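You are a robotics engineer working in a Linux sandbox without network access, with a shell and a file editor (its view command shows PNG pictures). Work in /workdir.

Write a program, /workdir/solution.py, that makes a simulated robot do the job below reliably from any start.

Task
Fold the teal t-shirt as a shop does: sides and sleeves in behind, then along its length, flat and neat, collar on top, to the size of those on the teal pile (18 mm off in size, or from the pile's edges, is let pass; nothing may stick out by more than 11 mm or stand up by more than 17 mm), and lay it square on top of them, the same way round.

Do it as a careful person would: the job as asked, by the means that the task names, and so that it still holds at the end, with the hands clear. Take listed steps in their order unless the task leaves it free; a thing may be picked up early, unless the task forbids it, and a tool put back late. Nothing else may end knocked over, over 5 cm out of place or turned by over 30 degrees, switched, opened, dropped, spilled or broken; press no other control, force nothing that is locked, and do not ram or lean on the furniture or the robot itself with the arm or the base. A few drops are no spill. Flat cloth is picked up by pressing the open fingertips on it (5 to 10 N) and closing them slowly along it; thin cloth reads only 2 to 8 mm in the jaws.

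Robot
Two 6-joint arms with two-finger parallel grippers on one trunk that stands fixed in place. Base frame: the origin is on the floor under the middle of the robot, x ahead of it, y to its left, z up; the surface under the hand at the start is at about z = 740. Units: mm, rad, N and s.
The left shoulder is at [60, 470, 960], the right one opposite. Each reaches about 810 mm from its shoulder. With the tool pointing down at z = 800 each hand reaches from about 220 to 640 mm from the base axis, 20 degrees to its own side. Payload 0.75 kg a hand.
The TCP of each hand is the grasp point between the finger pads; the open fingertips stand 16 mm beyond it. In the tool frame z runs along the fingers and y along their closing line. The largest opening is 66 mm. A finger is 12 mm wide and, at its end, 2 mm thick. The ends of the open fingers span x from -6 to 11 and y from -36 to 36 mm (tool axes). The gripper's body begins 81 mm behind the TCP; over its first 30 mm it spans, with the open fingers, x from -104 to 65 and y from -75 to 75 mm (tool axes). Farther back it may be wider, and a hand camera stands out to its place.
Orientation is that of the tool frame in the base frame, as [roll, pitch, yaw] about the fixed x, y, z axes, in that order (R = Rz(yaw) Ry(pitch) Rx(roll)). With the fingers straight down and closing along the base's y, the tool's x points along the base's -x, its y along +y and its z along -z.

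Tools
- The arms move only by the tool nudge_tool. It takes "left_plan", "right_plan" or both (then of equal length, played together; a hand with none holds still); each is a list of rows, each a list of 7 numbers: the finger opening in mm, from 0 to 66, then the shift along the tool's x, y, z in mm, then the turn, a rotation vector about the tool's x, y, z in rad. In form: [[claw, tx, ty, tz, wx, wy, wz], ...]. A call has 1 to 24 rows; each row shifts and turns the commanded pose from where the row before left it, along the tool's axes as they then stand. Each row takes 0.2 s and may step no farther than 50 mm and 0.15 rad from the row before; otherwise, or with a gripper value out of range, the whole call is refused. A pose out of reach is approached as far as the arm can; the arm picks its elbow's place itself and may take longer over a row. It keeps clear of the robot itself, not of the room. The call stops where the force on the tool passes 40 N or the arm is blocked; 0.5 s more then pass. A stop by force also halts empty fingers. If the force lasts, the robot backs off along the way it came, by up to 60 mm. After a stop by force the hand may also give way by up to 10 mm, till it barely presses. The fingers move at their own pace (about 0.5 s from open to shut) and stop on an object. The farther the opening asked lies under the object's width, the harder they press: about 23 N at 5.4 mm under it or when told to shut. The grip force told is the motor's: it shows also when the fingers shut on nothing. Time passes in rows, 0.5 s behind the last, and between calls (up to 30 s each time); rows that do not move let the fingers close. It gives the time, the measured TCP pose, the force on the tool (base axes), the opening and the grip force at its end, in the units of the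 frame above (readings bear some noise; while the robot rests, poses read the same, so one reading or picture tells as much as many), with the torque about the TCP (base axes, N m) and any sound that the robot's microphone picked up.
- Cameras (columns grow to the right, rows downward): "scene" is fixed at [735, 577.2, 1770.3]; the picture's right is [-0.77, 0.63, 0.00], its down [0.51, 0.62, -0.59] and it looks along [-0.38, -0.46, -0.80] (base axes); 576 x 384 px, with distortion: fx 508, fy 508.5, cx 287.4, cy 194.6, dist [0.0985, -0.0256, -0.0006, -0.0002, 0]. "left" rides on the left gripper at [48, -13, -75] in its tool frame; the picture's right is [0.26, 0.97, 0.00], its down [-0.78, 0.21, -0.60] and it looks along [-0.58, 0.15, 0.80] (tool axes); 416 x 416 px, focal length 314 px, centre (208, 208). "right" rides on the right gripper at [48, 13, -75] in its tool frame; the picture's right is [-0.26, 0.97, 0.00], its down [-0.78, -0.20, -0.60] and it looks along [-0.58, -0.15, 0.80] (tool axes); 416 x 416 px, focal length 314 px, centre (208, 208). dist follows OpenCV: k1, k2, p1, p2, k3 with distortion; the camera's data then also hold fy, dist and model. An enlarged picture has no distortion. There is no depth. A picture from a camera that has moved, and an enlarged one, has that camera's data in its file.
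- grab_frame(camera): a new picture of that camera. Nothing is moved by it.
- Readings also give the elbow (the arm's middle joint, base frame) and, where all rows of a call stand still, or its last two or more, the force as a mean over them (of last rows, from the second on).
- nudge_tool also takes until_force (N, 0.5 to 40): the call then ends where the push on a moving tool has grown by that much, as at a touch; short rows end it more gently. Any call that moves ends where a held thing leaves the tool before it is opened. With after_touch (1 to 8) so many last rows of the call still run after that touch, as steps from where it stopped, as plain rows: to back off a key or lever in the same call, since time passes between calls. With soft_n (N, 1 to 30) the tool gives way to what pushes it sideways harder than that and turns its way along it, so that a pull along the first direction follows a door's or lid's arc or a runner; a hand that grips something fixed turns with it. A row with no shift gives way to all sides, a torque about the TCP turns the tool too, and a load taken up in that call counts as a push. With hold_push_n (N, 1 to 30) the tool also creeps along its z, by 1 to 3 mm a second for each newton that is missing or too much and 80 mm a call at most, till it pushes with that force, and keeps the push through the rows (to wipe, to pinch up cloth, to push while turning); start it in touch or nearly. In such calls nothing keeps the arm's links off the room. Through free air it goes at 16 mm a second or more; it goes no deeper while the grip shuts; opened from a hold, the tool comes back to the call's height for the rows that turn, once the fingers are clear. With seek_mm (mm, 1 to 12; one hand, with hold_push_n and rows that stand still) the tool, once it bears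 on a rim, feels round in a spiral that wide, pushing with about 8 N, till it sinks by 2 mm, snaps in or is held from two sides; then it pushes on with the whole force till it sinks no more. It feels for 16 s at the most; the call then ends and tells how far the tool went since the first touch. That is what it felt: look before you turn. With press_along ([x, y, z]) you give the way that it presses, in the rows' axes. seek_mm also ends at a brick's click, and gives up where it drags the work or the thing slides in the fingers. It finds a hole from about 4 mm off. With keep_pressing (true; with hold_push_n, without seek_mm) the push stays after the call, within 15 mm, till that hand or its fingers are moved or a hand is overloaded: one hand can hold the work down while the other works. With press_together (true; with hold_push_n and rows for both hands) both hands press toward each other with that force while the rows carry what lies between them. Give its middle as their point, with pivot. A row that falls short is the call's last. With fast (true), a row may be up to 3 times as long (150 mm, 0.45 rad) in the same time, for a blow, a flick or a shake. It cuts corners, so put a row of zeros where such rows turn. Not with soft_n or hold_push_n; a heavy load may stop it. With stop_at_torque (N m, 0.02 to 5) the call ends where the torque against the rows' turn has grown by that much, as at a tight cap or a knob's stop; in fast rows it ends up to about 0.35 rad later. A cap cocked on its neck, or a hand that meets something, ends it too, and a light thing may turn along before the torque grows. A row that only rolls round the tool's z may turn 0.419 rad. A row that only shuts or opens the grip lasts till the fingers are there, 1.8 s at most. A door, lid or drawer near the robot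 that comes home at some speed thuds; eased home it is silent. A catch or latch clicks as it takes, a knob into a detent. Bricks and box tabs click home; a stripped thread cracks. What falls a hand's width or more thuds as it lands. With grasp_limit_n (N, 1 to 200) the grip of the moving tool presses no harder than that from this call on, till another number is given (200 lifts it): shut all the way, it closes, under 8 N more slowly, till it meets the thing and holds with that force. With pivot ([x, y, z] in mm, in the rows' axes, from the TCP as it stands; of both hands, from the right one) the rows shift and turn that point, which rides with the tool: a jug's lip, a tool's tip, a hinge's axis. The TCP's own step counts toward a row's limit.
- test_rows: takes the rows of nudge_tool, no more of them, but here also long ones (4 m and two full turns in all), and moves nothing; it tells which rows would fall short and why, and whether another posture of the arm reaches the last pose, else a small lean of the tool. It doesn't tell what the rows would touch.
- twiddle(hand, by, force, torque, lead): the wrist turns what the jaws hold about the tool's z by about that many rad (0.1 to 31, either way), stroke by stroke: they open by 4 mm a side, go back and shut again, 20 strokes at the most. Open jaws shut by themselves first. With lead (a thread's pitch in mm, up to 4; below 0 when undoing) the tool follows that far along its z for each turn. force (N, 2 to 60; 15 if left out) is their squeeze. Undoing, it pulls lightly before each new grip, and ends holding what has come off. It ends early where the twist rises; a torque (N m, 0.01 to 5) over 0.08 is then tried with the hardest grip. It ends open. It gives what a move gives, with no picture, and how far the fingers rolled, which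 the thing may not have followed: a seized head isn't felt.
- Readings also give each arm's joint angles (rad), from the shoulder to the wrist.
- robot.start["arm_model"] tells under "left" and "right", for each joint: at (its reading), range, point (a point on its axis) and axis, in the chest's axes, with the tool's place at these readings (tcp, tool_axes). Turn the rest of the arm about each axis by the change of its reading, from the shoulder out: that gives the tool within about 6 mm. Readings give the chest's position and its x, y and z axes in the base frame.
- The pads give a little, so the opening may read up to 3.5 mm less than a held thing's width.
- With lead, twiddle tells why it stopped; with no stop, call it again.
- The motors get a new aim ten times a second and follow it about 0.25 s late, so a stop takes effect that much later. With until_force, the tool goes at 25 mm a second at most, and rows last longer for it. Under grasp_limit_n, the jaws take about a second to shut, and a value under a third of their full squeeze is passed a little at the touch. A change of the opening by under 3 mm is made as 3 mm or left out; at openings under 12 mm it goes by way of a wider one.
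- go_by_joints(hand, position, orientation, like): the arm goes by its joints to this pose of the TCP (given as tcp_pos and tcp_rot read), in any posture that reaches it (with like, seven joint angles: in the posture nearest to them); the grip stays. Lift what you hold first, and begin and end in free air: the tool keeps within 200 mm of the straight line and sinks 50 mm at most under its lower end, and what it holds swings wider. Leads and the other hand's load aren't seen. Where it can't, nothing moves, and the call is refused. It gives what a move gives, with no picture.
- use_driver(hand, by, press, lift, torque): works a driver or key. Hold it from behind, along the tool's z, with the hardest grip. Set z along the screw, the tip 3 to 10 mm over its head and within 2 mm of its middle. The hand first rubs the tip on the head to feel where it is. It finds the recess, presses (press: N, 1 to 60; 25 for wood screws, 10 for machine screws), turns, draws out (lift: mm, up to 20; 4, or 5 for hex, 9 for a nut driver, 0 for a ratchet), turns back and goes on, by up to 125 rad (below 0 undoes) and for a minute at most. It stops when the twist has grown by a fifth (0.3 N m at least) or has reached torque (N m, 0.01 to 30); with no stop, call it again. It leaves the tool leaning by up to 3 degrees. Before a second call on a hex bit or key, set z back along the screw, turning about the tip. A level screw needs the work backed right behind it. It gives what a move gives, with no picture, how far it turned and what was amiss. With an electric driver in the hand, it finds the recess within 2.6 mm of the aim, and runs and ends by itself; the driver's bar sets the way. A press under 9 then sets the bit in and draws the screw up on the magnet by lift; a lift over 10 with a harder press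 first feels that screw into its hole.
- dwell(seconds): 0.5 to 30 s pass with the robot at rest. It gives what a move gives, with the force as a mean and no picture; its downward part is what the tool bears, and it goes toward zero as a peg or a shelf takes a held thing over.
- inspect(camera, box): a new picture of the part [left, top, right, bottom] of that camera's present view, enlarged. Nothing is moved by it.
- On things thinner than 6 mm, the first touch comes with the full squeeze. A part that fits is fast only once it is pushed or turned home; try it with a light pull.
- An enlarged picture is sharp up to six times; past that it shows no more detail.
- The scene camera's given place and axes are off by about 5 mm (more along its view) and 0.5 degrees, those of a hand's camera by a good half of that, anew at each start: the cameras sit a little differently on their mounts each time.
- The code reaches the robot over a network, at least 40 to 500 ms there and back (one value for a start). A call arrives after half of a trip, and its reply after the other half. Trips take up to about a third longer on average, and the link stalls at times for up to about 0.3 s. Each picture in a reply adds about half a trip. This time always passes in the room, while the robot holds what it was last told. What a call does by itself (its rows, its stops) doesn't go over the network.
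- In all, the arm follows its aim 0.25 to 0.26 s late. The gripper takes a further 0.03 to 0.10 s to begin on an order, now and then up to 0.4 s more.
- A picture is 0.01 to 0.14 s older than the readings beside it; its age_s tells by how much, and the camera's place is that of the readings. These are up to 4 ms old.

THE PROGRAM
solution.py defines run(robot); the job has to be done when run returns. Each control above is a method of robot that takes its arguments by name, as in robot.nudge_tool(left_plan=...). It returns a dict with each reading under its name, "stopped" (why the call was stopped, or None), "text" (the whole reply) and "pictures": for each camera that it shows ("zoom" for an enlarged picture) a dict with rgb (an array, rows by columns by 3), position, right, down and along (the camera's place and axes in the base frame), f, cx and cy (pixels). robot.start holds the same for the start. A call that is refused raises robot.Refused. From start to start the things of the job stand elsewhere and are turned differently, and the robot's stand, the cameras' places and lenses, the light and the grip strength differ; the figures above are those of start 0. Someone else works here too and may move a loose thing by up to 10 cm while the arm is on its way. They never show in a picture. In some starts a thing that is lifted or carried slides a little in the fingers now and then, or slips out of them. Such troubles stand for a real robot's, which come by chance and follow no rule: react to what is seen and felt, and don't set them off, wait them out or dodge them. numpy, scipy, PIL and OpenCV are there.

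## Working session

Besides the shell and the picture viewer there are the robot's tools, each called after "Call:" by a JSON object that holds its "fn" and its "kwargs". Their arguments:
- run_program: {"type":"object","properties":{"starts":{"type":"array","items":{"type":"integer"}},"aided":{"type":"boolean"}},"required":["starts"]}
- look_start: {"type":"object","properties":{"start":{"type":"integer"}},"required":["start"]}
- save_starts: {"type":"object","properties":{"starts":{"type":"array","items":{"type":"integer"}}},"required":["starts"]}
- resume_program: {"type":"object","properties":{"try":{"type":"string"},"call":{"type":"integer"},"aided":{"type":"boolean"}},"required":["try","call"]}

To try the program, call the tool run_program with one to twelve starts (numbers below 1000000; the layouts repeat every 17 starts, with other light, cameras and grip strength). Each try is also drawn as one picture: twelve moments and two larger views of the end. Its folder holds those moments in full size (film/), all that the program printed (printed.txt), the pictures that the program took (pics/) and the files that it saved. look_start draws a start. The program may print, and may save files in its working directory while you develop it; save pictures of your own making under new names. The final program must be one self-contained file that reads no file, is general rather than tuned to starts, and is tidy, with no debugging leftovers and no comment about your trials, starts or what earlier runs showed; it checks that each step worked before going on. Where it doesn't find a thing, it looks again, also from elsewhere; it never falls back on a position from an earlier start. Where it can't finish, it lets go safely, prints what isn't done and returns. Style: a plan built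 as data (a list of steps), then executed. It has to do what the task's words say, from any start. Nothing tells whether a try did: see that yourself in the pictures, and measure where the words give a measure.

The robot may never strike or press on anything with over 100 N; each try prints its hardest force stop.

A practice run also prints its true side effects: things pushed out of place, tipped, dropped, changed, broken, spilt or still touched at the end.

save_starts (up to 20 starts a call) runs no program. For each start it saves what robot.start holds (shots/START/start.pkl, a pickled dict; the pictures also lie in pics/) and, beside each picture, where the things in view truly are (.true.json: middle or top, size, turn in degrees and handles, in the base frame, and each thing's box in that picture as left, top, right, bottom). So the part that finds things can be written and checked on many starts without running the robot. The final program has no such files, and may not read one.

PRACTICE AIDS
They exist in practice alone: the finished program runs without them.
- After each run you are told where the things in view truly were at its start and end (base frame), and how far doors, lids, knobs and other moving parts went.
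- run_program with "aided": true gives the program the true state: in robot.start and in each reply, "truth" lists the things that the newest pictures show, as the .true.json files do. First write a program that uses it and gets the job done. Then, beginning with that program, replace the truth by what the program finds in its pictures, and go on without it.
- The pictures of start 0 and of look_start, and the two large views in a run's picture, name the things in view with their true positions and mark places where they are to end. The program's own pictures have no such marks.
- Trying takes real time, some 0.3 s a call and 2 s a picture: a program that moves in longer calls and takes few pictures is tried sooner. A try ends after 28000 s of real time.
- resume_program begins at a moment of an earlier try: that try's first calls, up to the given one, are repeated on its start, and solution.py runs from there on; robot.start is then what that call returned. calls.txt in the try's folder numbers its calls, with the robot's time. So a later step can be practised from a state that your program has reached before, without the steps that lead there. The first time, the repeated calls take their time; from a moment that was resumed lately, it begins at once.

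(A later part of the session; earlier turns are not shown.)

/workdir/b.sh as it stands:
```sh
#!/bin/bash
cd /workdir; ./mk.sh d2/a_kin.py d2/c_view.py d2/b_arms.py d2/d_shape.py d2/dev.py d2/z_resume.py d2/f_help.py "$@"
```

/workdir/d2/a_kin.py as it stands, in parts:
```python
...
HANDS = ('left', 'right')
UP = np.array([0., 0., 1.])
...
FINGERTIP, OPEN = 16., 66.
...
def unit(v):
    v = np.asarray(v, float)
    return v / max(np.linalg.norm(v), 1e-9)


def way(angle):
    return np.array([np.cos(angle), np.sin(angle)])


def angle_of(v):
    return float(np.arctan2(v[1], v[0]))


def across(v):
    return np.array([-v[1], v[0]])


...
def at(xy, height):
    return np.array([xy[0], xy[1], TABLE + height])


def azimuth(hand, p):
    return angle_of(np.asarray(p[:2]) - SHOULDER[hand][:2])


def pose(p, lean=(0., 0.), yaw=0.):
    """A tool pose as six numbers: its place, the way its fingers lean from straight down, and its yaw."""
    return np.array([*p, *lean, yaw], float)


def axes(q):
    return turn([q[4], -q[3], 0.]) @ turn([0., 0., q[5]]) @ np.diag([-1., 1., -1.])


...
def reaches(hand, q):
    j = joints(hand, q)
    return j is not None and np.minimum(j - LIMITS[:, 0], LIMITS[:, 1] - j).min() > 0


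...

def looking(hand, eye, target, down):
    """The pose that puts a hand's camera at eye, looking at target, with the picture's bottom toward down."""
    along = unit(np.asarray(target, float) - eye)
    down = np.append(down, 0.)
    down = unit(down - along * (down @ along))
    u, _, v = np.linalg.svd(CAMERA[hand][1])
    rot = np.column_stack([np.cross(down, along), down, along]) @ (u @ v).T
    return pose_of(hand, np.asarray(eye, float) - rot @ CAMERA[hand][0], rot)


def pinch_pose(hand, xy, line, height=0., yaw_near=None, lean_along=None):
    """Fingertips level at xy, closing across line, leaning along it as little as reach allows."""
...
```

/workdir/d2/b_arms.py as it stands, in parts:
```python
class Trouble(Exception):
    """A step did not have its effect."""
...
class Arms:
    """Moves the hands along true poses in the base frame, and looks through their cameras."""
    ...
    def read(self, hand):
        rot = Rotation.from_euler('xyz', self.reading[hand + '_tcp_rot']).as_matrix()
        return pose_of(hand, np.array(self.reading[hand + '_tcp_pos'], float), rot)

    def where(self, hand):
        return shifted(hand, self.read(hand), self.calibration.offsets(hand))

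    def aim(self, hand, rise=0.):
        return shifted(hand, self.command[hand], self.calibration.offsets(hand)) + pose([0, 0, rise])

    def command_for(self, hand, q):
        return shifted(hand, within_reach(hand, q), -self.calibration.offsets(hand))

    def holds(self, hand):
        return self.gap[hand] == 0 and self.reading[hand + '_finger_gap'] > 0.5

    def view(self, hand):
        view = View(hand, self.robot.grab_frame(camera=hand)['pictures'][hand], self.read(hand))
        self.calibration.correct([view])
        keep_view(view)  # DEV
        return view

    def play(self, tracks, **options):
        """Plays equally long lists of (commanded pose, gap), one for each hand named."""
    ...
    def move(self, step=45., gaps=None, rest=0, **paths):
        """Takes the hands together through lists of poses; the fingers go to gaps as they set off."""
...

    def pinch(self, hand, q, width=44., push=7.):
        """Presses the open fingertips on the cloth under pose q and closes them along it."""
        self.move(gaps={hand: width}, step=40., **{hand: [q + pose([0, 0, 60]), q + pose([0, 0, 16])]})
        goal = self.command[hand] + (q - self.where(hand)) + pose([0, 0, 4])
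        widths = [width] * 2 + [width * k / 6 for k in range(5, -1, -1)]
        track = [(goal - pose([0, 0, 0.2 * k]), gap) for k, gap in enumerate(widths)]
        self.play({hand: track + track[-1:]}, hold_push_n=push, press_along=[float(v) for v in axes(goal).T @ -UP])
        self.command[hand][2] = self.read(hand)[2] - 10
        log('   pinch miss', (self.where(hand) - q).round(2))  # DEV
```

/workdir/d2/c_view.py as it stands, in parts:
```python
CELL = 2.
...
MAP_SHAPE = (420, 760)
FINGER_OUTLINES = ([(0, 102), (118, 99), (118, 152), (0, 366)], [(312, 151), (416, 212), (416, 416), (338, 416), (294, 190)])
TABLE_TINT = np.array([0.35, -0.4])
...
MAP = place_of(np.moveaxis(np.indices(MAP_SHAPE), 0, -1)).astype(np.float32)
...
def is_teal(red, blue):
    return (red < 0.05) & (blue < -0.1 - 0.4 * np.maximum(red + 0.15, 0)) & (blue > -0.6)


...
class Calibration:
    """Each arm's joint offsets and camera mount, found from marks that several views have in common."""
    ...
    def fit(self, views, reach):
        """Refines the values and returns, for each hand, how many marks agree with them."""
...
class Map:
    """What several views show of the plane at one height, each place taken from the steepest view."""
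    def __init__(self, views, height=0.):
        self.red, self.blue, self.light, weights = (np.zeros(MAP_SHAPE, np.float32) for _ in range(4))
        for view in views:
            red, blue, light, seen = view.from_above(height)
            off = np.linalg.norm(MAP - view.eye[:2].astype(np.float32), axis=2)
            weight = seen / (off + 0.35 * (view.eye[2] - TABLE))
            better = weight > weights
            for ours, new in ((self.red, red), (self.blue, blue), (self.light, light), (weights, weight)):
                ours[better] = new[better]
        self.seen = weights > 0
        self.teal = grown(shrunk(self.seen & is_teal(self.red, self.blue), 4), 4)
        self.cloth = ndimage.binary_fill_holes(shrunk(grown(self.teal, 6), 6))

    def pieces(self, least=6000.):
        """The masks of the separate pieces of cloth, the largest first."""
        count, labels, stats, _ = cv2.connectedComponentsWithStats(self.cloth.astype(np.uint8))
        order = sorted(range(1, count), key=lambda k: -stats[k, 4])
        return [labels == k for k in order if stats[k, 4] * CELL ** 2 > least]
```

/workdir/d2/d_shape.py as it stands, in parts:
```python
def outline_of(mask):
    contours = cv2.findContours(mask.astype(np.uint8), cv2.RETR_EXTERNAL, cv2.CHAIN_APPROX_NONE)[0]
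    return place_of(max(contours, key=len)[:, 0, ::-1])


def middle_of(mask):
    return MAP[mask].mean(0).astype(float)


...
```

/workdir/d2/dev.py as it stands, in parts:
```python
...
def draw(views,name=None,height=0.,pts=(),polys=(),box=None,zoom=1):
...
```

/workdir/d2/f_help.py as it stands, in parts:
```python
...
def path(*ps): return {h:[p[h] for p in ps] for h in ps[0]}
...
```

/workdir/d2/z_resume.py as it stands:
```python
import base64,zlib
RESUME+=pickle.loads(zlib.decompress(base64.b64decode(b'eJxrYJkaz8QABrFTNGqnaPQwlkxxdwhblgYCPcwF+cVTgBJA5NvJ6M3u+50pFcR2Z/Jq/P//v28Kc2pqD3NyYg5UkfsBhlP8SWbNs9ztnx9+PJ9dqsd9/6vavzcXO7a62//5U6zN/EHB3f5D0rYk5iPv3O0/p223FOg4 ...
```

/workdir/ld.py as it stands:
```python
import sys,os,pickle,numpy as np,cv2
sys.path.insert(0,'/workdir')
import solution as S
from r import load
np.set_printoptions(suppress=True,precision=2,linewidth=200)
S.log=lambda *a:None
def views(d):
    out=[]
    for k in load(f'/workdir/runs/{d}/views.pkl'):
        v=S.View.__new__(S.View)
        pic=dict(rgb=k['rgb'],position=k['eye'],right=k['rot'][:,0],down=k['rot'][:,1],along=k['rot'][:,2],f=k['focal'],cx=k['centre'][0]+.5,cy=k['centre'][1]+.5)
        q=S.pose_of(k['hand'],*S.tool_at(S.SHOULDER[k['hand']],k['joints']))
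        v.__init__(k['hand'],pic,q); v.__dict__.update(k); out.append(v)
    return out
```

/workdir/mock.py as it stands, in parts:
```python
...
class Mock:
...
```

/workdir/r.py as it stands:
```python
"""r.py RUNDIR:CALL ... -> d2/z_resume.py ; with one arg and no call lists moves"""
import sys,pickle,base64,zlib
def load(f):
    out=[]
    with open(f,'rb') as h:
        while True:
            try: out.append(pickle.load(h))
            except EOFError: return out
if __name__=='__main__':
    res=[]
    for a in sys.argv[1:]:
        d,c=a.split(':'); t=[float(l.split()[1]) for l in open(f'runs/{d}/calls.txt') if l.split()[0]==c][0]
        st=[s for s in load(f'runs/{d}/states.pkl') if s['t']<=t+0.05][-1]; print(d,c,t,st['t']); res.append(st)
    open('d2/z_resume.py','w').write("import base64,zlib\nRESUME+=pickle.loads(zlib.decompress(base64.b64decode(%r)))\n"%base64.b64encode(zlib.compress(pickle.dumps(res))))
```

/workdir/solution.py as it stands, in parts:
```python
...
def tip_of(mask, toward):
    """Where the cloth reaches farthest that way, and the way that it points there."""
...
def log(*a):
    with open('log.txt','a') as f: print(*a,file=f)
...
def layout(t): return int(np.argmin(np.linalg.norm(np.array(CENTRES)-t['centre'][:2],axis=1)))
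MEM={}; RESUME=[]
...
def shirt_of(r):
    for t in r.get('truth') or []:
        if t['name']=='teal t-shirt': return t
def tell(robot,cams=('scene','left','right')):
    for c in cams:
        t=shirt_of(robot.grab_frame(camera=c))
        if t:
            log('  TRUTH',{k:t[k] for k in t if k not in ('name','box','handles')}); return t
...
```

```bash
mkdir -p /tmp/o; cd /tmp/o; cat > s.py <<'E'
import numpy as np
SL=np.array([60,470.]);SR=np.array([60,-470.])
L=440;
def ev(cx,cy,th,edge):
    u=np.array([np.cos(th),np.sin(th)]); v=np.array([-u[1],u[0]])
    C=np.stack([cx,cy],-1)
    P=lambda a,b:C+u*(a-L/2)+v*b
    r=lambda S,p:np.linalg.norm(p-S,axis=-1)
    def two(A,B,lim):
        out=[]
        for X,Y in ((A,B),(B,A)):
            m=np.min([l-r(SL,p) for p,l in zip(X,lim)]+[l-r(SR,p) for p,l in zip(Y,lim)],0)
            # no crossing: left point must not be right of right point by much
            m=np.minimum(m,np.min([(x-y)[...,1]+110 for x,y in zip(X,Y)],0))
            out.append(m)
        return np.max(out,0)
    lay=two([P(18,132),P(L-20,132)],[P(18,-132),P(L-20,-132)],[735,785])
    sh=two([P(L-40,125),P(20,125)],[P(L-40,-125),P(20,-125)],[735,785])
    f=[two([P(18,s*132),P(18,s*70)],[P(325,s*232),P(325,-s*10)],[730,740]) for s in (1,-1)]
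    tab=np.min([p[...,0]-edge for p in (P(0,150),P(0,-150),P(325,250),P(325,-250),P(L-20,150),P(L-20,-150))],0)
    return lay,sh,np.minimum(*f),tab
X,Y=np.meshgrid(np.arange(300,600,5.),np.arange(-200,200,5.))
for edge in (220,):
  for d in range(0,181,10):
    lay,sh,f,tab=ev(X,Y,np.radians(d),edge)
    o=[]
    for m in (np.minimum(lay,tab),np.minimum(sh,tab),np.minimum(f,tab),np.min([lay,f,tab],0),np.min([sh,f,tab],0)):
        k=m.argmax(); o.append(f'{m.max():5.0f} ({X.flat[k]:.0f},{Y.flat[k]:4.0f})')
    print(d,*o)
E
python3 s.py
```

```text
0    60 (500,   0)    40 (480,  -5)    30 (470,  -5)    30 (470,  -5)    30 (470,  -5)
10    47 (515, -80)    30 (495, -70)   -15 (450, 160)   -19 (445, 150)   -22 (445, -80)
20    42 (520,-155)    22 (500,-140)   -13 (465, 195)   -38 (440, 125)   -48 (430, 100)
30    36 (525,-200)    19 (505,-195)   -18 (470, 195)   -50 (440, 105)   -59 (430,  80)
40    25 (510,-175)    15 (500,-200)   -17 (470, 195)   -55 (430,  75)   -63 (425,  55)
50    15 (495,-150)    14 (490,-200)   -10 (470, 195)   -52 (425,  50)   -61 (415,  25)
60     9 (470,-120)     8 (470,-165)     5 (465, 195)   -40 (420,  35)   -45 (415,  15)
70     5 (445, -90)     6 (445,-135)    24 (460, 185)   -30 (410, -10)   -22 (415,  10)
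80   -10 (440, -65)    -8 (440,-115)    30 (480, 195)   -25 (425, -35)   -18 (430,  30)
90   -26 (445, -45)   -20 (450,  55)    25 (495, 140)   -26 (445, -45)   -20 (450,  55)
100   -29 (460, 135)   -16 (470,  80)    21 (505,  55)   -29 (460, 135)   -16 (470,  80)
110   -21 (470, 160)   -11 (480, 100)    19 (510, -30)   -29 (465, 140)   -14 (480,  95)
120   -10 (480, 190)     1 (490, 130)    21 (510,-115)   -38 (455, 105)   -24 (470,  60)
130    -2 (480, 195)    16 (495, 150)    16 (495,-145)   -39 (440,  65)   -26 (455,  20)
140     9 (480, 195)    31 (505, 175)     1 (475,-120)   -40 (430,  25)   -25 (445, -20)
150    17 (485, 190)    45 (515, 195)   -13 (455,-100)   -40 (430, -15)   -26 (445, -60)
160    23 (485, 150)    51 (510, 145)   -28 (435, -75)   -34 (430, -60)   -28 (435, -75)
170    31 (475,  75)    57 (500,  75)   -36 (410, -55)   -36 (410, -55)   -36 (410, -55)
180    40 (465,   0)    67 (490,   0)   -14 (410,   0)   -14 (410,   0)   -14 (410,   0)
```

```bash
cd /tmp; python3 - <<'E'
import sys; sys.path.insert(0,'/workdir')
from ld import *
rows=[]
for st in (9,7):
    V=views(f'009_start{st}')[:14]; c=S.Calibration()
    for r in (70,16): c.fit(V,r)
    im=S.draw(V[-4:]); m=S.Map(V[-4:]); k=(m.teal[::-1,::-1]*255).astype('u1')
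    cs=cv2.findContours(k,cv2.RETR_LIST,cv2.CHAIN_APPROX_NONE)[0]; cv2.drawContours(im,cs,-1,(255,0,0),1); rows.append(im)
    for p in m.pieces(1000): print(st,S.middle_of(p).round(),p.sum()*4,[np.percentile(x[p],[10,50,90]).round(2) for x in (m.red,m.blue,m.light)])
cv2.imwrite('/tmp/a.png',np.hstack(rows)[...,::-1])
E
```

```text
9 [421. 121.] 36808 [array([-0.31, -0.27, -0.13]), array([-0.25, -0.2 , -0.18]), array([4.45, 4.81, 5.06])]
9 [ 530. -455.] 13936 [array([-0.42, -0.39, -0.3 ]), array([-0.2 , -0.18, -0.17]), array([4.7 , 4.9 , 4.95])]
9 [810. 482.] 8540 [array([0.01, 0.01, 0.03]), array([-0.25, -0.22, -0.18]), array([5.54, 5.55, 5.56])]
7 [521.  90.] 37632 [array([-0.34, -0.3 , -0.14]), array([-0.23, -0.19, -0.17]), array([4.16, 4.74, 4.97])]
7 [ 424. -396.] 32168 [array([-0.41, -0.4 , -0.16]), array([-0.21, -0.18, -0.17]), array([4.86, 4.98, 5.04])]
```

View /tmp/a.png

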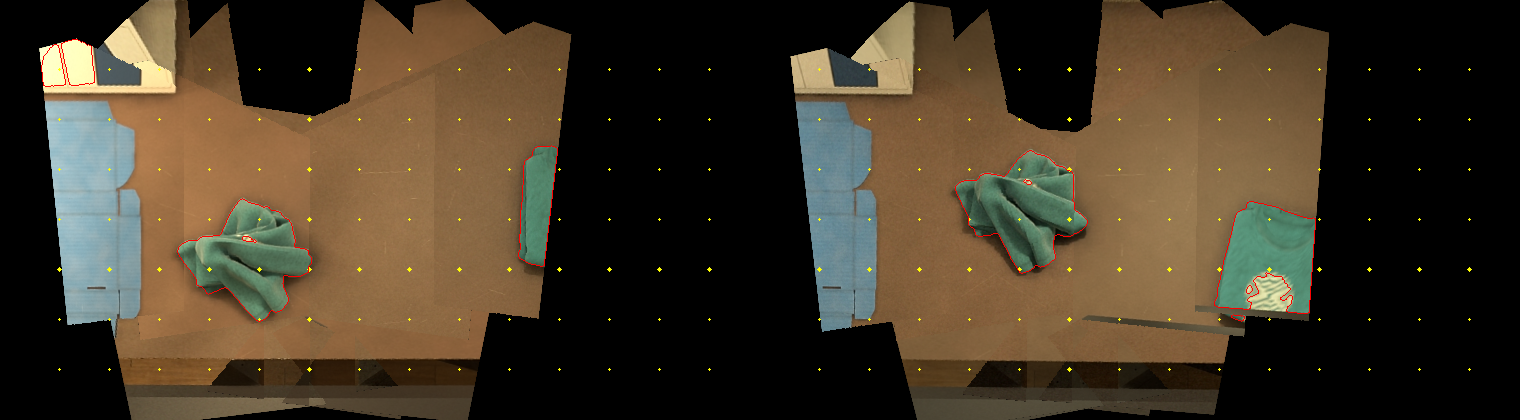

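```bash
cd /workdir; python3 - <<'E'
p='d2/c_view.py'; s=open(p).read()
s=s.replace("([(0, 102), (118, 99), (118, 152), (0, 366)], [(312, 151), (416, 212), (416, 416), (338, 416), (294, 190)])","([(0, 95), (126, 92), (126, 156), (0, 382)], [(308, 141), (416, 204), (416, 416), (328, 416), (285, 190)])")
s=s.replace("self.seen & is_teal(self.red, self.blue), 4), 4)","self.seen & is_teal(self.red, self.blue) & (self.light < 5.45), 4), 4)")
s=s.replace("""        return [labels == k for k in order if stats[k, 4] * CELL ** 2 > least]""","""        pieces = [labels == k for k in order if stats[k, 4] * CELL ** 2 > least]
        return [piece for piece in pieces if np.median(self.red[piece]) < -0.12]""")
open(p,'w').write(s)
p='d2/b_arms.py'; s=open(p).read()
s=s[:s.index("    def pinch(")]+'''    def settle(self, **goals):
        """Makes up for what the soft joints leave between the hands and their goals."""
        misses = {h: pose(np.clip((q - self.where(h))[:3], -20, 20)) for h, q in goals.items()}
        self.play({h: [(self.command[h] + miss, self.gap[h])] for h, miss in misses.items()})

    def pinch(self, hand, q, width=44., push=7., slide=(0., 0.)):
        """Presses the open fingertips on the cloth under pose q and closes them along it while the tool slides."""
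        self.move(gaps={hand: width}, step=40., **{hand: [q + pose([0, 0, 90]), q + pose([0, 0, 50]), q + pose([0, 0, 14])]})
        goal = self.command[hand] + (q - self.where(hand)) + pose([0, 0, 3])
        shares = [0, 0, 0, .2, .4, .6, .8, 1, 1]
        track = [(goal + pose([*(np.array(slide) * share), -0.2 * k]), width * (1 - share)) for k, share in enumerate(shares)]
        self.play({hand: track}, hold_push_n=push, press_along=[float(v) for v in axes(goal).T @ -UP])
        self.command[hand][2] = self.read(hand)[2] - 10
        log('   pinch miss', (self.where(hand) - q - pose([*slide, 0])).round(2))  # DEV

'''
open(p,'w').write(s)
p='d2/a_kin.py'; s=open(p).read()
s=s.replace('''def looking(hand''','''def fingers_at(hand, xy, height, yaw, lean=(0., 0.)):
    """The pose with the fingertips at this place, leaning outward as far as the arm needs."""
    outward = way(azimuth(hand, xy))
    for extra in np.arange(0., 2.2, 0.02):
        q = pose(at(xy, height), lean + extra * outward, yaw)
        q[:3] -= FINGERTIP * axes(q)[:, 2]
        if reaches(hand, q):
            break
    return q


def looking(hand''')
open(p,'w').write(s)
E
cat > d2/f_help.py <<'E'
OVER=[((340,215,1260),(340,100),1.57),((450,215,1230),(610,100),1.57)]
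SURVEY=[((300,250,1250),(450,200),-2.4),((330,300,1150),(480,250),0),((450,250,1050),(500,300),0),((330,520,1200),(480,560),0),
        ((400,500,1250),(450,520),1.7),((330,330,1250),(480,200),1.57)]+OVER
SIDE={'left':1,'right':-1}; OTHER={'left':'right','right':'left'}
def look(hand,eye,target,down=1.57):
    return looking(hand,np.array(eye,float),at(target,0),way(down*SIDE[hand]))
def sweep(a,poses):
    views=[]
    for eye,target,down in poses:
        a.move(gaps=dict(left=OPEN,right=OPEN),**{h:look(h,np.array(eye)*[1,s,1],np.array(target)*[1,s],down) for h,s in SIDE.items()})
        views+=[a.view(h) for h in HANDS]
    return views
def survey(a):
    views=sweep(a,SURVEY)
    for reach in (70,16): log(a.calibration.fit(views,reach))
    return views
def hp(hand,p,yaw=None,tilt=0.4):
    az=azimuth(hand,p); return pose(p,way(az)*tilt,az if yaw is None else yaw)
def path(*ps): return {h:[p[h] for p in ps] for h in ps[0]}
def grab(a,hand,xy,ridge,width=44.,fixed=None,yaw_near=None):
    for off in (0,.25,-.25,.5,-.5,.8,-.8,1.2,-1.2):
        q=pinch_pose(hand,xy,way(angle_of(ridge)+off),yaw_near=yaw_near)
        if q is not None: break
    log('TAKE',hand,xy.round(),ridge.round(2),off)
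    if q is None: raise Trouble('out of reach')
    c=across(way(q[5])); slide=(0.,0.) if fixed is None else c*np.sign(c@fixed)*width/2
    a.pinch(hand,q,width,slide=slide)
    if not a.holds(hand): log('EMPTY')
    return xy+slide
def take(a,hand,tip,out,depth,width=44.): return grab(a,hand,tip-out*depth,out,width)
def shirt_in(views,near):
    m=Map(views); return min(m.pieces(),key=lambda p:np.linalg.norm(MAP[p]-near,axis=1).min())
def corners(robot):
    t=tell(robot,('scene','left','right')); return [np.array(c[:2]) for c in t['own_corners']+[t['neck']]]
BX=np.array([170,-340,770,340])
def overview(a,name,robot,order=1):
    views=sweep(a,OVER[::order]); c=corners(robot); draw(views,name,zoom=2,box=BX,pts=c); return views,c
def release(a,hands=HANDS,gap=44.,shift=None):
    sh={h:pose([*(shift or {}).get(h,(0,0)),0]) for h in hands}
    a.play({h:[(a.command[h]+sh[h]*k/3,gap*k/3) for k in (1,2,3,3)] for h in hands})
    a.move(**{h:[a.aim(h,50),a.aim(h,130)] for h in hands})
E
cat > d2/e8.py <<'E'
def spread(a,robot,V):
    views=survey(a); draw(views,'m0.png')
    heap=max(Map(views[-6:]).pieces(),key=lambda p:middle_of(p)[1]); tip,out=tip_of(heap,way(1.57))
    a.move(left=look('left',[tip[0]-60,tip[1]+50,1020],tip),right=look('right',[380,-330,1100],[420,-100]))
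    v=a.view('left'); tip,out=tip_of(shirt_in([v],tip),way(1.57))
    take(a,'left',tip,out,20)
    a.move(left=[a.aim('left',150)+pose([-20,-40,0]),hp('left',[350,-50,1200]),hp('left',[320,-110,1355])])
    a.move(left=[hp('left',[320,-110,1300]),hp('left',[340,60,1235]),hp('left',[380,220,1110]),hp('left',[400,390,960])],step=45,
           right=[a.aim('right')]*2+[look('right',[380,-250,1080],[400,-60]),look('right',[360,-130,1080],[380,-30])])
    v=a.view('right'); c=corners(robot); tip,out=tip_of(shirt_in([v],np.array([390,100])),way(-1.57)); draw([v],'m1.png',pts=c+[tip],box=BX)
    take(a,'right',tip,out,24)
    w=245; cy=115
    two=lambda x,z:dict(left=hp('left',[x,cy+w,z]),right=hp('right',[x,cy-w,z]))
    a.move(**path(dict(left=hp('left',[380,350,1080]),right=a.aim('right',150)),two(330,1190),two(280,1160),two(290,1110),two(420,1040),two(590,870)))
    a.move(gaps={'left':OPEN},left=[a.aim('left'),a.aim('left'),a.aim('left',100)+pose([-30,0,0]),look('left',[340,150,1130],[360,40])])
    v=a.view('left'); c=corners(robot); tip,out=tip_of(shirt_in([v],np.array([450,50])),way(np.pi)); draw([v],'m2.png',pts=c+[tip],box=BX)
    take(a,'left',tip,out,20)
    ys=130; w=320
    side=lambda x,z,dz=90,dx=0:dict(left=hp('left',[x,ys,z]),right=hp('right',[x-dx,ys-w,z-dz]))
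    a.move(**path(dict(left=a.aim('left',200)+pose([0,60,0]),right=a.aim('right',80)+pose([-60,-40,0])),side(360,1300),side(260,1300),side(265,1260),side(410,1150),side(590,930,85,20),side(670,850,65,50)))
    a.move(gaps={'right':OPEN},right=[a.aim('right'),a.aim('right'),a.aim('right',100)+pose([-30,0,0]),look('right',[330,-90,1130],[330,20])])
    v=a.view('right'); c=corners(robot); tip,out=tip_of(shirt_in([v],np.array([450,20])),way(np.pi-0.2)); draw([v],'m3.png',pts=c+[tip],box=BX)
    take(a,'right',tip,out,20)
    w=V['sleeves']/2; y0=V['y0']
    def both(x,h,w,tilt=0.3,yaw=1.57): return {k:fingers_at(k,np.array([x,y0+s*w]),h,-s*yaw,np.array([0,-s*tilt])) for k,s in SIDE.items()}
    a.move(**path(dict(left=hp('left',[590,190,1000],-1.0),right=a.aim('right',230)+pose([0,-60,0])),both(380,470,w-20),both(250,460,w)))
    corners(robot)
    a.move(**path(both(250,400,w),both(400,290,w),both(560,120,w),both(635,25,w)))
    release(a); views,c=overview(a,'m4.png',robot,-1)
    m=shirt_in(views,np.array([450,0])); tips={k:tip_of(m,unit([-1,s]))[0] for k,s in SIDE.items()}
    log('HEM',tips,np.linalg.norm(tips['left']-tips['right']))
    line=unit(tips['left']-tips['right']); inward=-across(line)
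    for k,s in SIDE.items(): grab(a,k,tips[k]+inward*(6+V['hw']/2)-s*line*14,line,V['hw'],yaw_near=-s*1.57)
    w=V['hem']/2
    a.move(**path(both(330,180,w-8),both(450,400,w),both(560,500,w),both(660,490,w)))
    corners(robot)
    a.move(**path(both(665,440,w),both(560,350,w),both(400,170,w),both(290,50,w)))
    a.move(step=25,**both(258,V['rh'],w))
    release(a,gap=V['hw']+6,shift={k:(-V['hw']/2,0) for k in HANDS})
    return overview(a,'m5.png',robot)
def flip(a,jobs,v):
    """jobs: hand -> (end xy, height, end lean)"""
    start={h:a.where(h) for h in jobs}; paths={h:[] for h in jobs}
    for h,(end,height,lean) in jobs.items():
        q=start[h]; p=(q[:3]+FINGERTIP*axes(q)[:,2])[:2]
        for t in np.linspace(0,1,8)[1:]:
            k=(1-np.cos(np.pi*t))/2
            paths[h].append(fingers_at(h,p+(end-p)*k,height*np.sin(np.pi*t)+4+12*t,q[5],q[3:5]*(1-k)+lean*k))
    a.move(step=30,**paths); a.settle(**{h:p[-1] for h,p in paths.items()})
    release(a,tuple(jobs),gap=30.,shift={h:-v*12 for h in jobs})
def fold(a,robot,V,c):
    O=(c[0]+c[1])/2; u=unit(c[4]-O); v=across(u); W=V['W']
    uv=lambda p:np.array([(p-O)@u,(p-O)@v]); xy=lambda a_,b:O+a_*u+b*v
    log('TEMPLATE',[uv(p).round() for p in c])
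    def mirror(p,s): a_,b=uv(p); return xy(a_,s*(W+9)-b)
    def sleeve(k,s,where):
        T=max(c[2:4],key=lambda p:s*uv(p)[1]); axis=-0.42*u+0.91*s*v; cuff=-0.91*u-0.42*s*v
        p=grab(a,k,T+cuff*where-axis*24,cuff,36.,fixed=-axis); d=s*uv(p)[1]-W/2
        return mirror(p,s),0.8*d,s*v*0.3
    def hem(k,s,kind):
        H=max(c[:2],key=lambda p:s*uv(p)[1])
        if kind=='bis': out=unit(s*v-u); p=grab(a,k,H-out*24,across(out),28.,fixed=-out)
        if kind=='side': p=grab(a,k,H+u*16-s*v*17,u,24.,fixed=-s*v)
        if kind=='fin': p=grab(a,k,H+u*22-s*v*10,v,34.)
        return mirror(p,s),32.,s*v*0.7
    for n,(k,s) in enumerate(SIDE.items()):
        kind=V['kind'][n]; o=OTHER[k]
        if V['two']:
            jobs={o:hem(o,s,kind),k:sleeve(k,s,V['where'][n])}; flip(a,jobs,s*v)
        else:
            a.move(**{o:look(o,[350,-s*330,1150],[400,0])})
            flip(a,{k:sleeve(k,s,V['where'][n])},s*v)
            a.move(gaps={k:OPEN},**{k:look(k,[440,s*200,1260],[450,s*90])}); w=a.view(k); c2=corners(robot); draw([w],f'f{n}a.png',zoom=2,box=BX,pts=c2); c[:2]=c2[:2]
            flip(a,{k:hem(k,s,kind)},s*v)
        views,c2=overview(a,f'f{n}.png',robot); c[:4]=c2[:4]
    return views,c2,O,u,v
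def run(robot):
    a=Arms(robot); t=shirt_of(robot.start); L=layout(t); MEM['L']=L
    order=[0,1,2,4,5,6,7,9,11,13,15,16]; n=order.index(L)
    V=dict(y0=20 if L==7 else 0,sleeves=(450,430)[n%2],hem=(268,255,280)[n%3],hw=(36.,44.)[n//6],rh=(2,8)[n//2%2],W=(205,190)[n//3%2],two=n%2==0,
           kind=[('bis','fin'),('side','fin'),('fin','bis'),('bis','side')][n%4],where=(14,40) if n<6 else (40,14))
    log('layout',L,V); print(V)
    try:
        views,c=spread(a,robot,V)
        views,c,O,u,v=fold(a,robot,V,c)
    except Trouble as e: print('trouble',e)
E
./b.sh d2/e8.py; cat > /tmp/m/t.py <<'E'
import sys; sys.path.insert(0,'/workdir')
import solution as S, mock, os, numpy as np
for st in (0,1,2,4):
    if os.path.exists('log.txt'): os.remove('log.txt')
    tips=[((534,273),(0.2,1)),((534,273),(0.2,1)),((370,-30),(-.3,-1)),((370,10),(-1,-.2)),((280,20),(-1,0)),((290,140),(0,0)),((290,-140),(0,0))]
    S.tip_of=lambda m,t:(lambda x:(np.array(x[0],float),S.unit(x[1])))(tips.pop(0))
    S.Map.pieces=lambda s:[np.ones(S.MAP_SHAPE,bool)]
    S.corners=lambda r:[np.array(p,float) for p in ((235,-150),(235,150),(565,250),(565,-250),(670,0))]
    m=mock.Mock(st,S,None); print(st); S.run(m); print(m.t); os.system('grep TAKE log.txt | tail -4')
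E
cd /tmp/m; python3 t.py
```

```text
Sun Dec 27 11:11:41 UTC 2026
TAKE right [252. 133.] [-0.71 -0.71] 0
TAKE left [562. 222.] [-0.91 -0.42] 0
TAKE left [ 257. -140.] [-0.  1.] 0
TAKE right [ 539. -211.] [-0.91  0.42] 0
TAKE left [562. 222.] [-0.91 -0.42] 0
TAKE left [251. 133.] [1. 0.] 0
TAKE right [ 539. -211.] [-0.91  0.42] 0
TAKE right [ 257. -140.] [-0.  1.] 0
TAKE right [257. 140.] [-0.  1.] 0
TAKE left [562. 222.] [-0.91 -0.42] 0
TAKE left [ 252. -133.] [ 0.71 -0.71] 0
TAKE right [ 539. -211.] [-0.91  0.42] 0
TAKE left [562. 222.] [-0.91 -0.42] 0
TAKE left [252. 133.] [-0.71 -0.71] 0
TAKE right [ 539. -211.] [-0.91  0.42] 0
TAKE right [ 251. -133.] [1. 0.] 0
0
{'y0': 0, 'sleeves': 450, 'hem': 268, 'hw': 36.0, 'rh': 2, 'W': 205, 'two': True, 'kind': ('bis', 'fin'), 'where': (14, 40)}
  UNREACH t 169.4 left [562.19   2.45 769.82   0.5   -0.16   0.43] [-0.82  1.24  0.53  0.32  0.93 -1.39]
  UNREACH t 169.4 left [562.19  -1.55 769.82   0.5   -0.16   0.43] [-0.83  1.27  0.47  0.31  0.96 -1.38]
  UNREACH t 169.4 left [562.19  -1.55 769.82   0.5   -0.16   0.43] [-0.83  1.27  0.47  0.31  0.96 -1.38]
  UNREACH t 197.3 right [540.06 -12.03 770.73   0.4    0.07  -0.43] [ 0.83  1.25  0.46 -0.27  1.12  1.35]
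  UNREACH t 197.3 right [540.06  -8.03 770.73   0.4    0.07  -0.43] [ 0.84  1.29  0.38 -0.27  1.16  1.34]
  UNREACH t 197.3 right [540.06  -8.03 770.73   0.4    0.07  -0.43] [ 0.84  1.29  0.38 -0.27  1.16  1.34]
207.29999999999998
1
{'y0': 0, 'sleeves': 430, 'hem': 255, 'hw': 36.0, 'rh': 2, 'W': 205, 'two': False, 'kind': ('side', 'fin'), 'where': (14, 40)}
  UNREACH t 163.7 left [562.19   2.45 769.82   0.5   -0.16   0.43] [-0.82  1.24  0.53  0.32  0.93 -1.39]
  UNREACH t 163.7 left [562.19  -1.55 769.82   0.5   -0.16   0.43] [-0.83  1.27  0.47  0.31  0.96 -1.38]
  UNREACH t 163.7 left [562.19  -1.55 769.82   0.5   -0.16   0.43] [-0.83  1.27  0.47  0.31  0.96 -1.38]
  UNREACH t 199.9 right [540.06 -12.03 770.73   0.4    0.07  -0.43] [ 0.83  1.25  0.46 -0.27  1.12  1.35]
  UNREACH t 199.9 right [540.06  -8.03 770.73   0.4    0.07  -0.43] [ 0.84  1.29  0.38 -0.27  1.16  1.34]
  UNREACH t 199.9 right [540.06  -8.03 770.73   0.4    0.07  -0.43] [ 0.84  1.29  0.38 -0.27  1.16  1.34]
230.00000000000003
2
{'y0': 0, 'sleeves': 450, 'hem': 280, 'hw': 36.0, 'rh': 8, 'W': 205, 'two': True, 'kind': ('fin', 'bis'), 'where': (14, 40)}
  UNREACH t 171.3 left [562.19   2.45 769.82   0.5   -0.16   0.43] [-0.82  1.24  0.53  0.32  0.93 -1.39]
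  UNREACH t 171.3 left [562.19  -1.55 769.82   0.5   -0.16   0.43] [-0.83  1.27  0.47  0.31  0.96 -1.38]
  UNREACH t 171.3 left [562.19  -1.55 769.82   0.5   -0.16   0.43] [-0.83  1.27  0.47  0.31  0.96 -1.38]
  UNREACH t 198.7 right [540.06 -12.03 770.73   0.4    0.07  -0.43] [ 0.83  1.25  0.46 -0.27  1.12  1.35]
  UNREACH t 198.7 right [540.06  -8.03 770.73   0.4    0.07  -0.43] [ 0.84  1.29  0.38 -0.27  1.16  1.34]
  UNREACH t 198.7 right [540.06  -8.03 770.73   0.4    0.07  -0.43] [ 0.84  1.29  0.38 -0.27  1.16  1.34]
207.29999999999998
4
{'y0': 0, 'sleeves': 430, 'hem': 268, 'hw': 36.0, 'rh': 8, 'W': 190, 'two': False, 'kind': ('bis', 'side'), 'where': (14, 40)}
  UNREACH t 163.7 left [561.71 -11.83 769.4    0.54  -0.21   0.43] [-0.84  1.25  0.54  0.33  0.86 -1.42]
  UNREACH t 163.7 left [561.71 -15.83 769.4    0.54  -0.21   0.43] [-0.84  1.28  0.47  0.33  0.89 -1.41]
  UNREACH t 163.7 left [561.71 -15.83 769.4    0.54  -0.21   0.43] [-0.84  1.28  0.47  0.33  0.89 -1.41]
  UNREACH t 207.9 right [539.52   2.24 770.42   0.43   0.12  -0.43] [ 0.85  1.25  0.49 -0.28  1.05  1.38]
  UNREACH t 207.9 right [539.52   6.24 770.42   0.43   0.12  -0.43] [ 0.85  1.29  0.41 -0.28  1.08  1.37]
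  UNREACH t 207.9 right [539.52   6.24 770.42   0.43   0.12  -0.43] [ 0.85  1.29  0.41 -0.28  1.08  1.37]
232.4
```

```bash
cd /workdir; python3 - <<'E'
p='d2/b_arms.py'; s=open(p).read()
s=s.replace("""        misses = {h: pose(np.clip((q - self.where(h))[:3], -20, 20)) for h, q in goals.items()}
        self.play({h: [(self.command[h] + miss, self.gap[h])] for h, miss in misses.items()})
""","""        self.move(**{h: self.aim(h) + pose(np.clip((q - self.where(h))[:3], -20, 20)) for h, q in goals.items()})
""")
open(p,'w').write(s)
p='d2/f_help.py'; s=open(p).read()
s=s.replace("a.play({h:[(a.command[h]+sh[h]*k/3,gap*k/3) for k in (1,2,3,3)] for h in hands})","a.play({h:[(a.command_for(h,a.aim(h)+sh[h]*k/3),gap*k/3) for k in (1,2,3,3)] for h in hands})")
s+='''def rect(mask):
    c,size,ang=cv2.minAreaRect(outline_of(mask).astype('f4')); u=way(np.radians(ang))
    if size[0]<size[1]: u=across(u)
    return np.array(c),u,max(size),min(size)
def pile_of(views):
    m=Map(views,36.); p=min(m.pieces(),key=lambda p:middle_of(p)[1]); c,u,l,w=rect(p); pr=p&~m.teal
    if pr.any() and (middle_of(pr)-c)@u>0: u=-u
    log('PILE',c.round(),u.round(2),l,w); return c,u
'''
open(p,'w').write(s)
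p='d2/e8.py'; s=open(p).read()
s=s.replace("views=survey(a); draw(views,'m0.png')","views=survey(a); draw(views,'m0.png'); MEM['pile']=pile_of(views[1::2])")
s=s.replace("def run(robot):","""def finish(a,robot,V,views,c,O,u,v):
    m=shirt_in(views,np.array([450,0])); P=MAP[m]-O; pu,pv=P@u,P@v; lo,hi=np.percentile(pu,[0.7,99.3]); mid=np.median(pv); Ln=hi-lo; log('STRIP',lo,hi,mid,np.percentile(pv,[1,99]))
    d=1 if V['opt']==1 else -1; e=lo if d==1 else hi-14; jobs={}
    span=min(Ln-80,2*Ln-504-80) if d==1 else 504-80-28
    for k,s in SIDE.items():
        p=grab(a,k,O+u*(e+d*24)+v*(mid+s*78),v,36.,fixed=d*u,yaw_near=-s*1.57); jobs[k]=(p+d*u*span,0.42*span,np.array([0,-s*0.3]))
    flip(a,jobs,-d*u)
    views,c=overview(a,'g0.png',robot)
    m=shirt_in(views,np.array([450,0])); P=MAP[m]-O; pu,pv=P@u,P@v; lo,hi=np.percentile(pu,[1,99]); log('PACKET',lo,hi,rect(m))
    a.move(left=look('left',[330,330,1200],[450,100]))
    p=grab(a,'right',O+u*((lo if d==1 else hi)+d*26)+v*np.median(pv),v,40.,yaw_near=1.57); q=a.aim('right')
    pc,pu=MEM['pile']; yaw=angle_of(pu)-np.pi/2; on=lambda t,h:fingers_at('right',pc+pu*t,h,yaw)
    a.move(step=35,right=[fingers_at('right',p+d*u*50,110,q[5]),fingers_at('right',p+d*u*130,300,q[5])]); corners(robot)
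    a.move(step=35,right=[on(130,330)]); corners(robot)
    a.move(step=30,right=[on(135,275),on(60,225),on(-40,130),on(-96,62)]); a.settle(right=on(-96,55))
    release(a,('right',))
    a.move(gaps=dict(right=OPEN),right=look('right',[pc[0],pc[1]-60,1250],pc)); w=a.view('right'); corners(robot); draw([w],'g1.png',40.,zoom=2,box=np.array([*(pc-300),*(pc+300)]))
def run(robot):""")
s=s.replace("where=(14,40) if n<6 else (40,14))","where=(14,40) if n<6 else (40,14),opt=1+(n//2+n//6)%2)")
s=s.replace("        views,c,O,u,v=fold(a,robot,V,c)\n","        finish(a,robot,V,*fold(a,robot,V,c))\n")
open(p,'w').write(s)
p='/tmp/m/t.py'; s=open(p).read()
s=s.replace("S.Map.pieces=lambda s:[np.ones(S.MAP_SHAPE,bool)]","S.Map.pieces=lambda s:[(abs(S.MAP[...,0]-455)<220)&(abs(S.MAP[...,1])<105)]; S.pile_of=lambda v:(np.array([530.,-500]),S.way(0.3))")
open(p,'w').write(s)
E
./b.sh d2/e8.py; cd /tmp/m; python3 t.py; cd /tmp;  python3 - <<'E'
import sys; sys.path.insert(0,'/workdir')
from ld import *
S.log=print
for st in (0,4,7,9,13):
    V=views(f'009_start{st}')[:14]; c=S.Calibration()
    for r in (70,16): c.fit(V,r)
    S.pile_of(V[1::2])
E
```

```text
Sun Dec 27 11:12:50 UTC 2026
TAKE right [ 539. -211.] [-0.91  0.42] 0
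TAKE left [262.  78.] [-0.  1.] 0
TAKE right [262. -78.] [-0.  1.] 0
TAKE right [266.   0.] [-0.  1.] 0
TAKE right [ 257. -140.] [-0.  1.] 0
TAKE left [262.  78.] [-0.  1.] 0
TAKE right [262. -78.] [-0.  1.] 0
TAKE right [266.   0.] [-0.  1.] 0
TAKE right [ 539. -211.] [-0.91  0.42] 0
TAKE left [634.  78.] [-0.  1.] 0.5
TAKE right [634. -78.] [-0.  1.] -0.5
TAKE right [644.   0.] [-0.  1.] -1.2
TAKE right [ 251. -133.] [1. 0.] 0
TAKE left [634.  78.] [-0.  1.] 0.5
TAKE right [634. -78.] [-0.  1.] -0.5
TAKE right [644.   0.] [-0.  1.] -1.2
0
{'y0': 0, 'sleeves': 450, 'hem': 268, 'hw': 36.0, 'rh': 2, 'W': 205, 'two': True, 'kind': ('bis', 'fin'), 'where': (14, 40), 'opt': 1}
269.40000000000003
1
{'y0': 0, 'sleeves': 430, 'hem': 255, 'hw': 36.0, 'rh': 2, 'W': 205, 'two': False, 'kind': ('side', 'fin'), 'where': (14, 40), 'opt': 1}
292.1000000000001
2
{'y0': 0, 'sleeves': 450, 'hem': 280, 'hw': 36.0, 'rh': 8, 'W': 205, 'two': True, 'kind': ('fin', 'bis'), 'where': (14, 40), 'opt': 2}
trouble out of reach
238.99999999999997
4
{'y0': 0, 'sleeves': 430, 'hem': 268, 'hw': 36.0, 'rh': 8, 'W': 190, 'two': False, 'kind': ('bis', 'side'), 'where': (14, 40), 'opt': 2}
trouble out of reach
264.09999999999997
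  calib 307 286 [-1.6  0.2 -0.4  5.4  2.   2.3] [ 0.1 -0.3  0.2 -0.8  2.7 -1.2]
  calib 484 439 [-2.1  0.4 -0.5  5.4  2.   2.4] [ 0.2 -0.3  0.2 -0.8  2.7 -1.2]
PILE [ 518. -534.] [ 0.99 -0.14] 233.9109344482422 208.7379150390625
  calib 349 324 [-0.9 -0.1  0.4  3.5 -0.4 -0.8] [ 0.5  0.2  0.1 -0.6 -1.2  2.1]
  calib 493 452 [-0.9  0.1  0.3  3.6 -0.4 -0.8] [ 0.4  0.2  0.1 -0.6 -1.2  2.2]
PILE [ 379. -664.] [0.93 0.37] 239.54698181152344 214.29241943359375
  calib 269 238 [-0.5  0.4 -0.  -0.2 -0.6 -2.9] [-1.7  0.   0.3  3.6  2.  -2.3]
  calib 387 343 [-0.5  0.3 -0.  -0.2 -0.6 -2.9] [-1.7 -0.   0.3  3.6  2.  -2.3]
PILE [ 393. -411.] [ 0.97 -0.24] 239.14010620117188 216.82684326171875
  calib 341 298 [ 0.9 -0.1 -0.  -2.6  0.3 -1. ] [-1.9 -0.   0.   5.2 -0.1 -0.9]
  calib 547 502 [ 0.9 -0.1 -0.1 -2.6  0.3 -1. ] [-1.8  0.   0.   5.1 -0.1 -1. ]
PILE [ 508. -524.] [ 0.99 -0.16] 235.95498657226562 214.31385803222656
  calib 341 299 [-0.6  0.  -0.5  0.7 -0.8  3.3] [-0.3 -0.1  0.4 -0.1 -1.4 -3.5]
  calib 442 399 [-0.6  0.1 -0.6  0.7 -0.8  3.4] [-0.3 -0.2  0.5 -0.2 -1.4 -3.5]
PILE [ 454. -571.] [ 0.94 -0.33] 233.88937377929688 208.51698303222656
```

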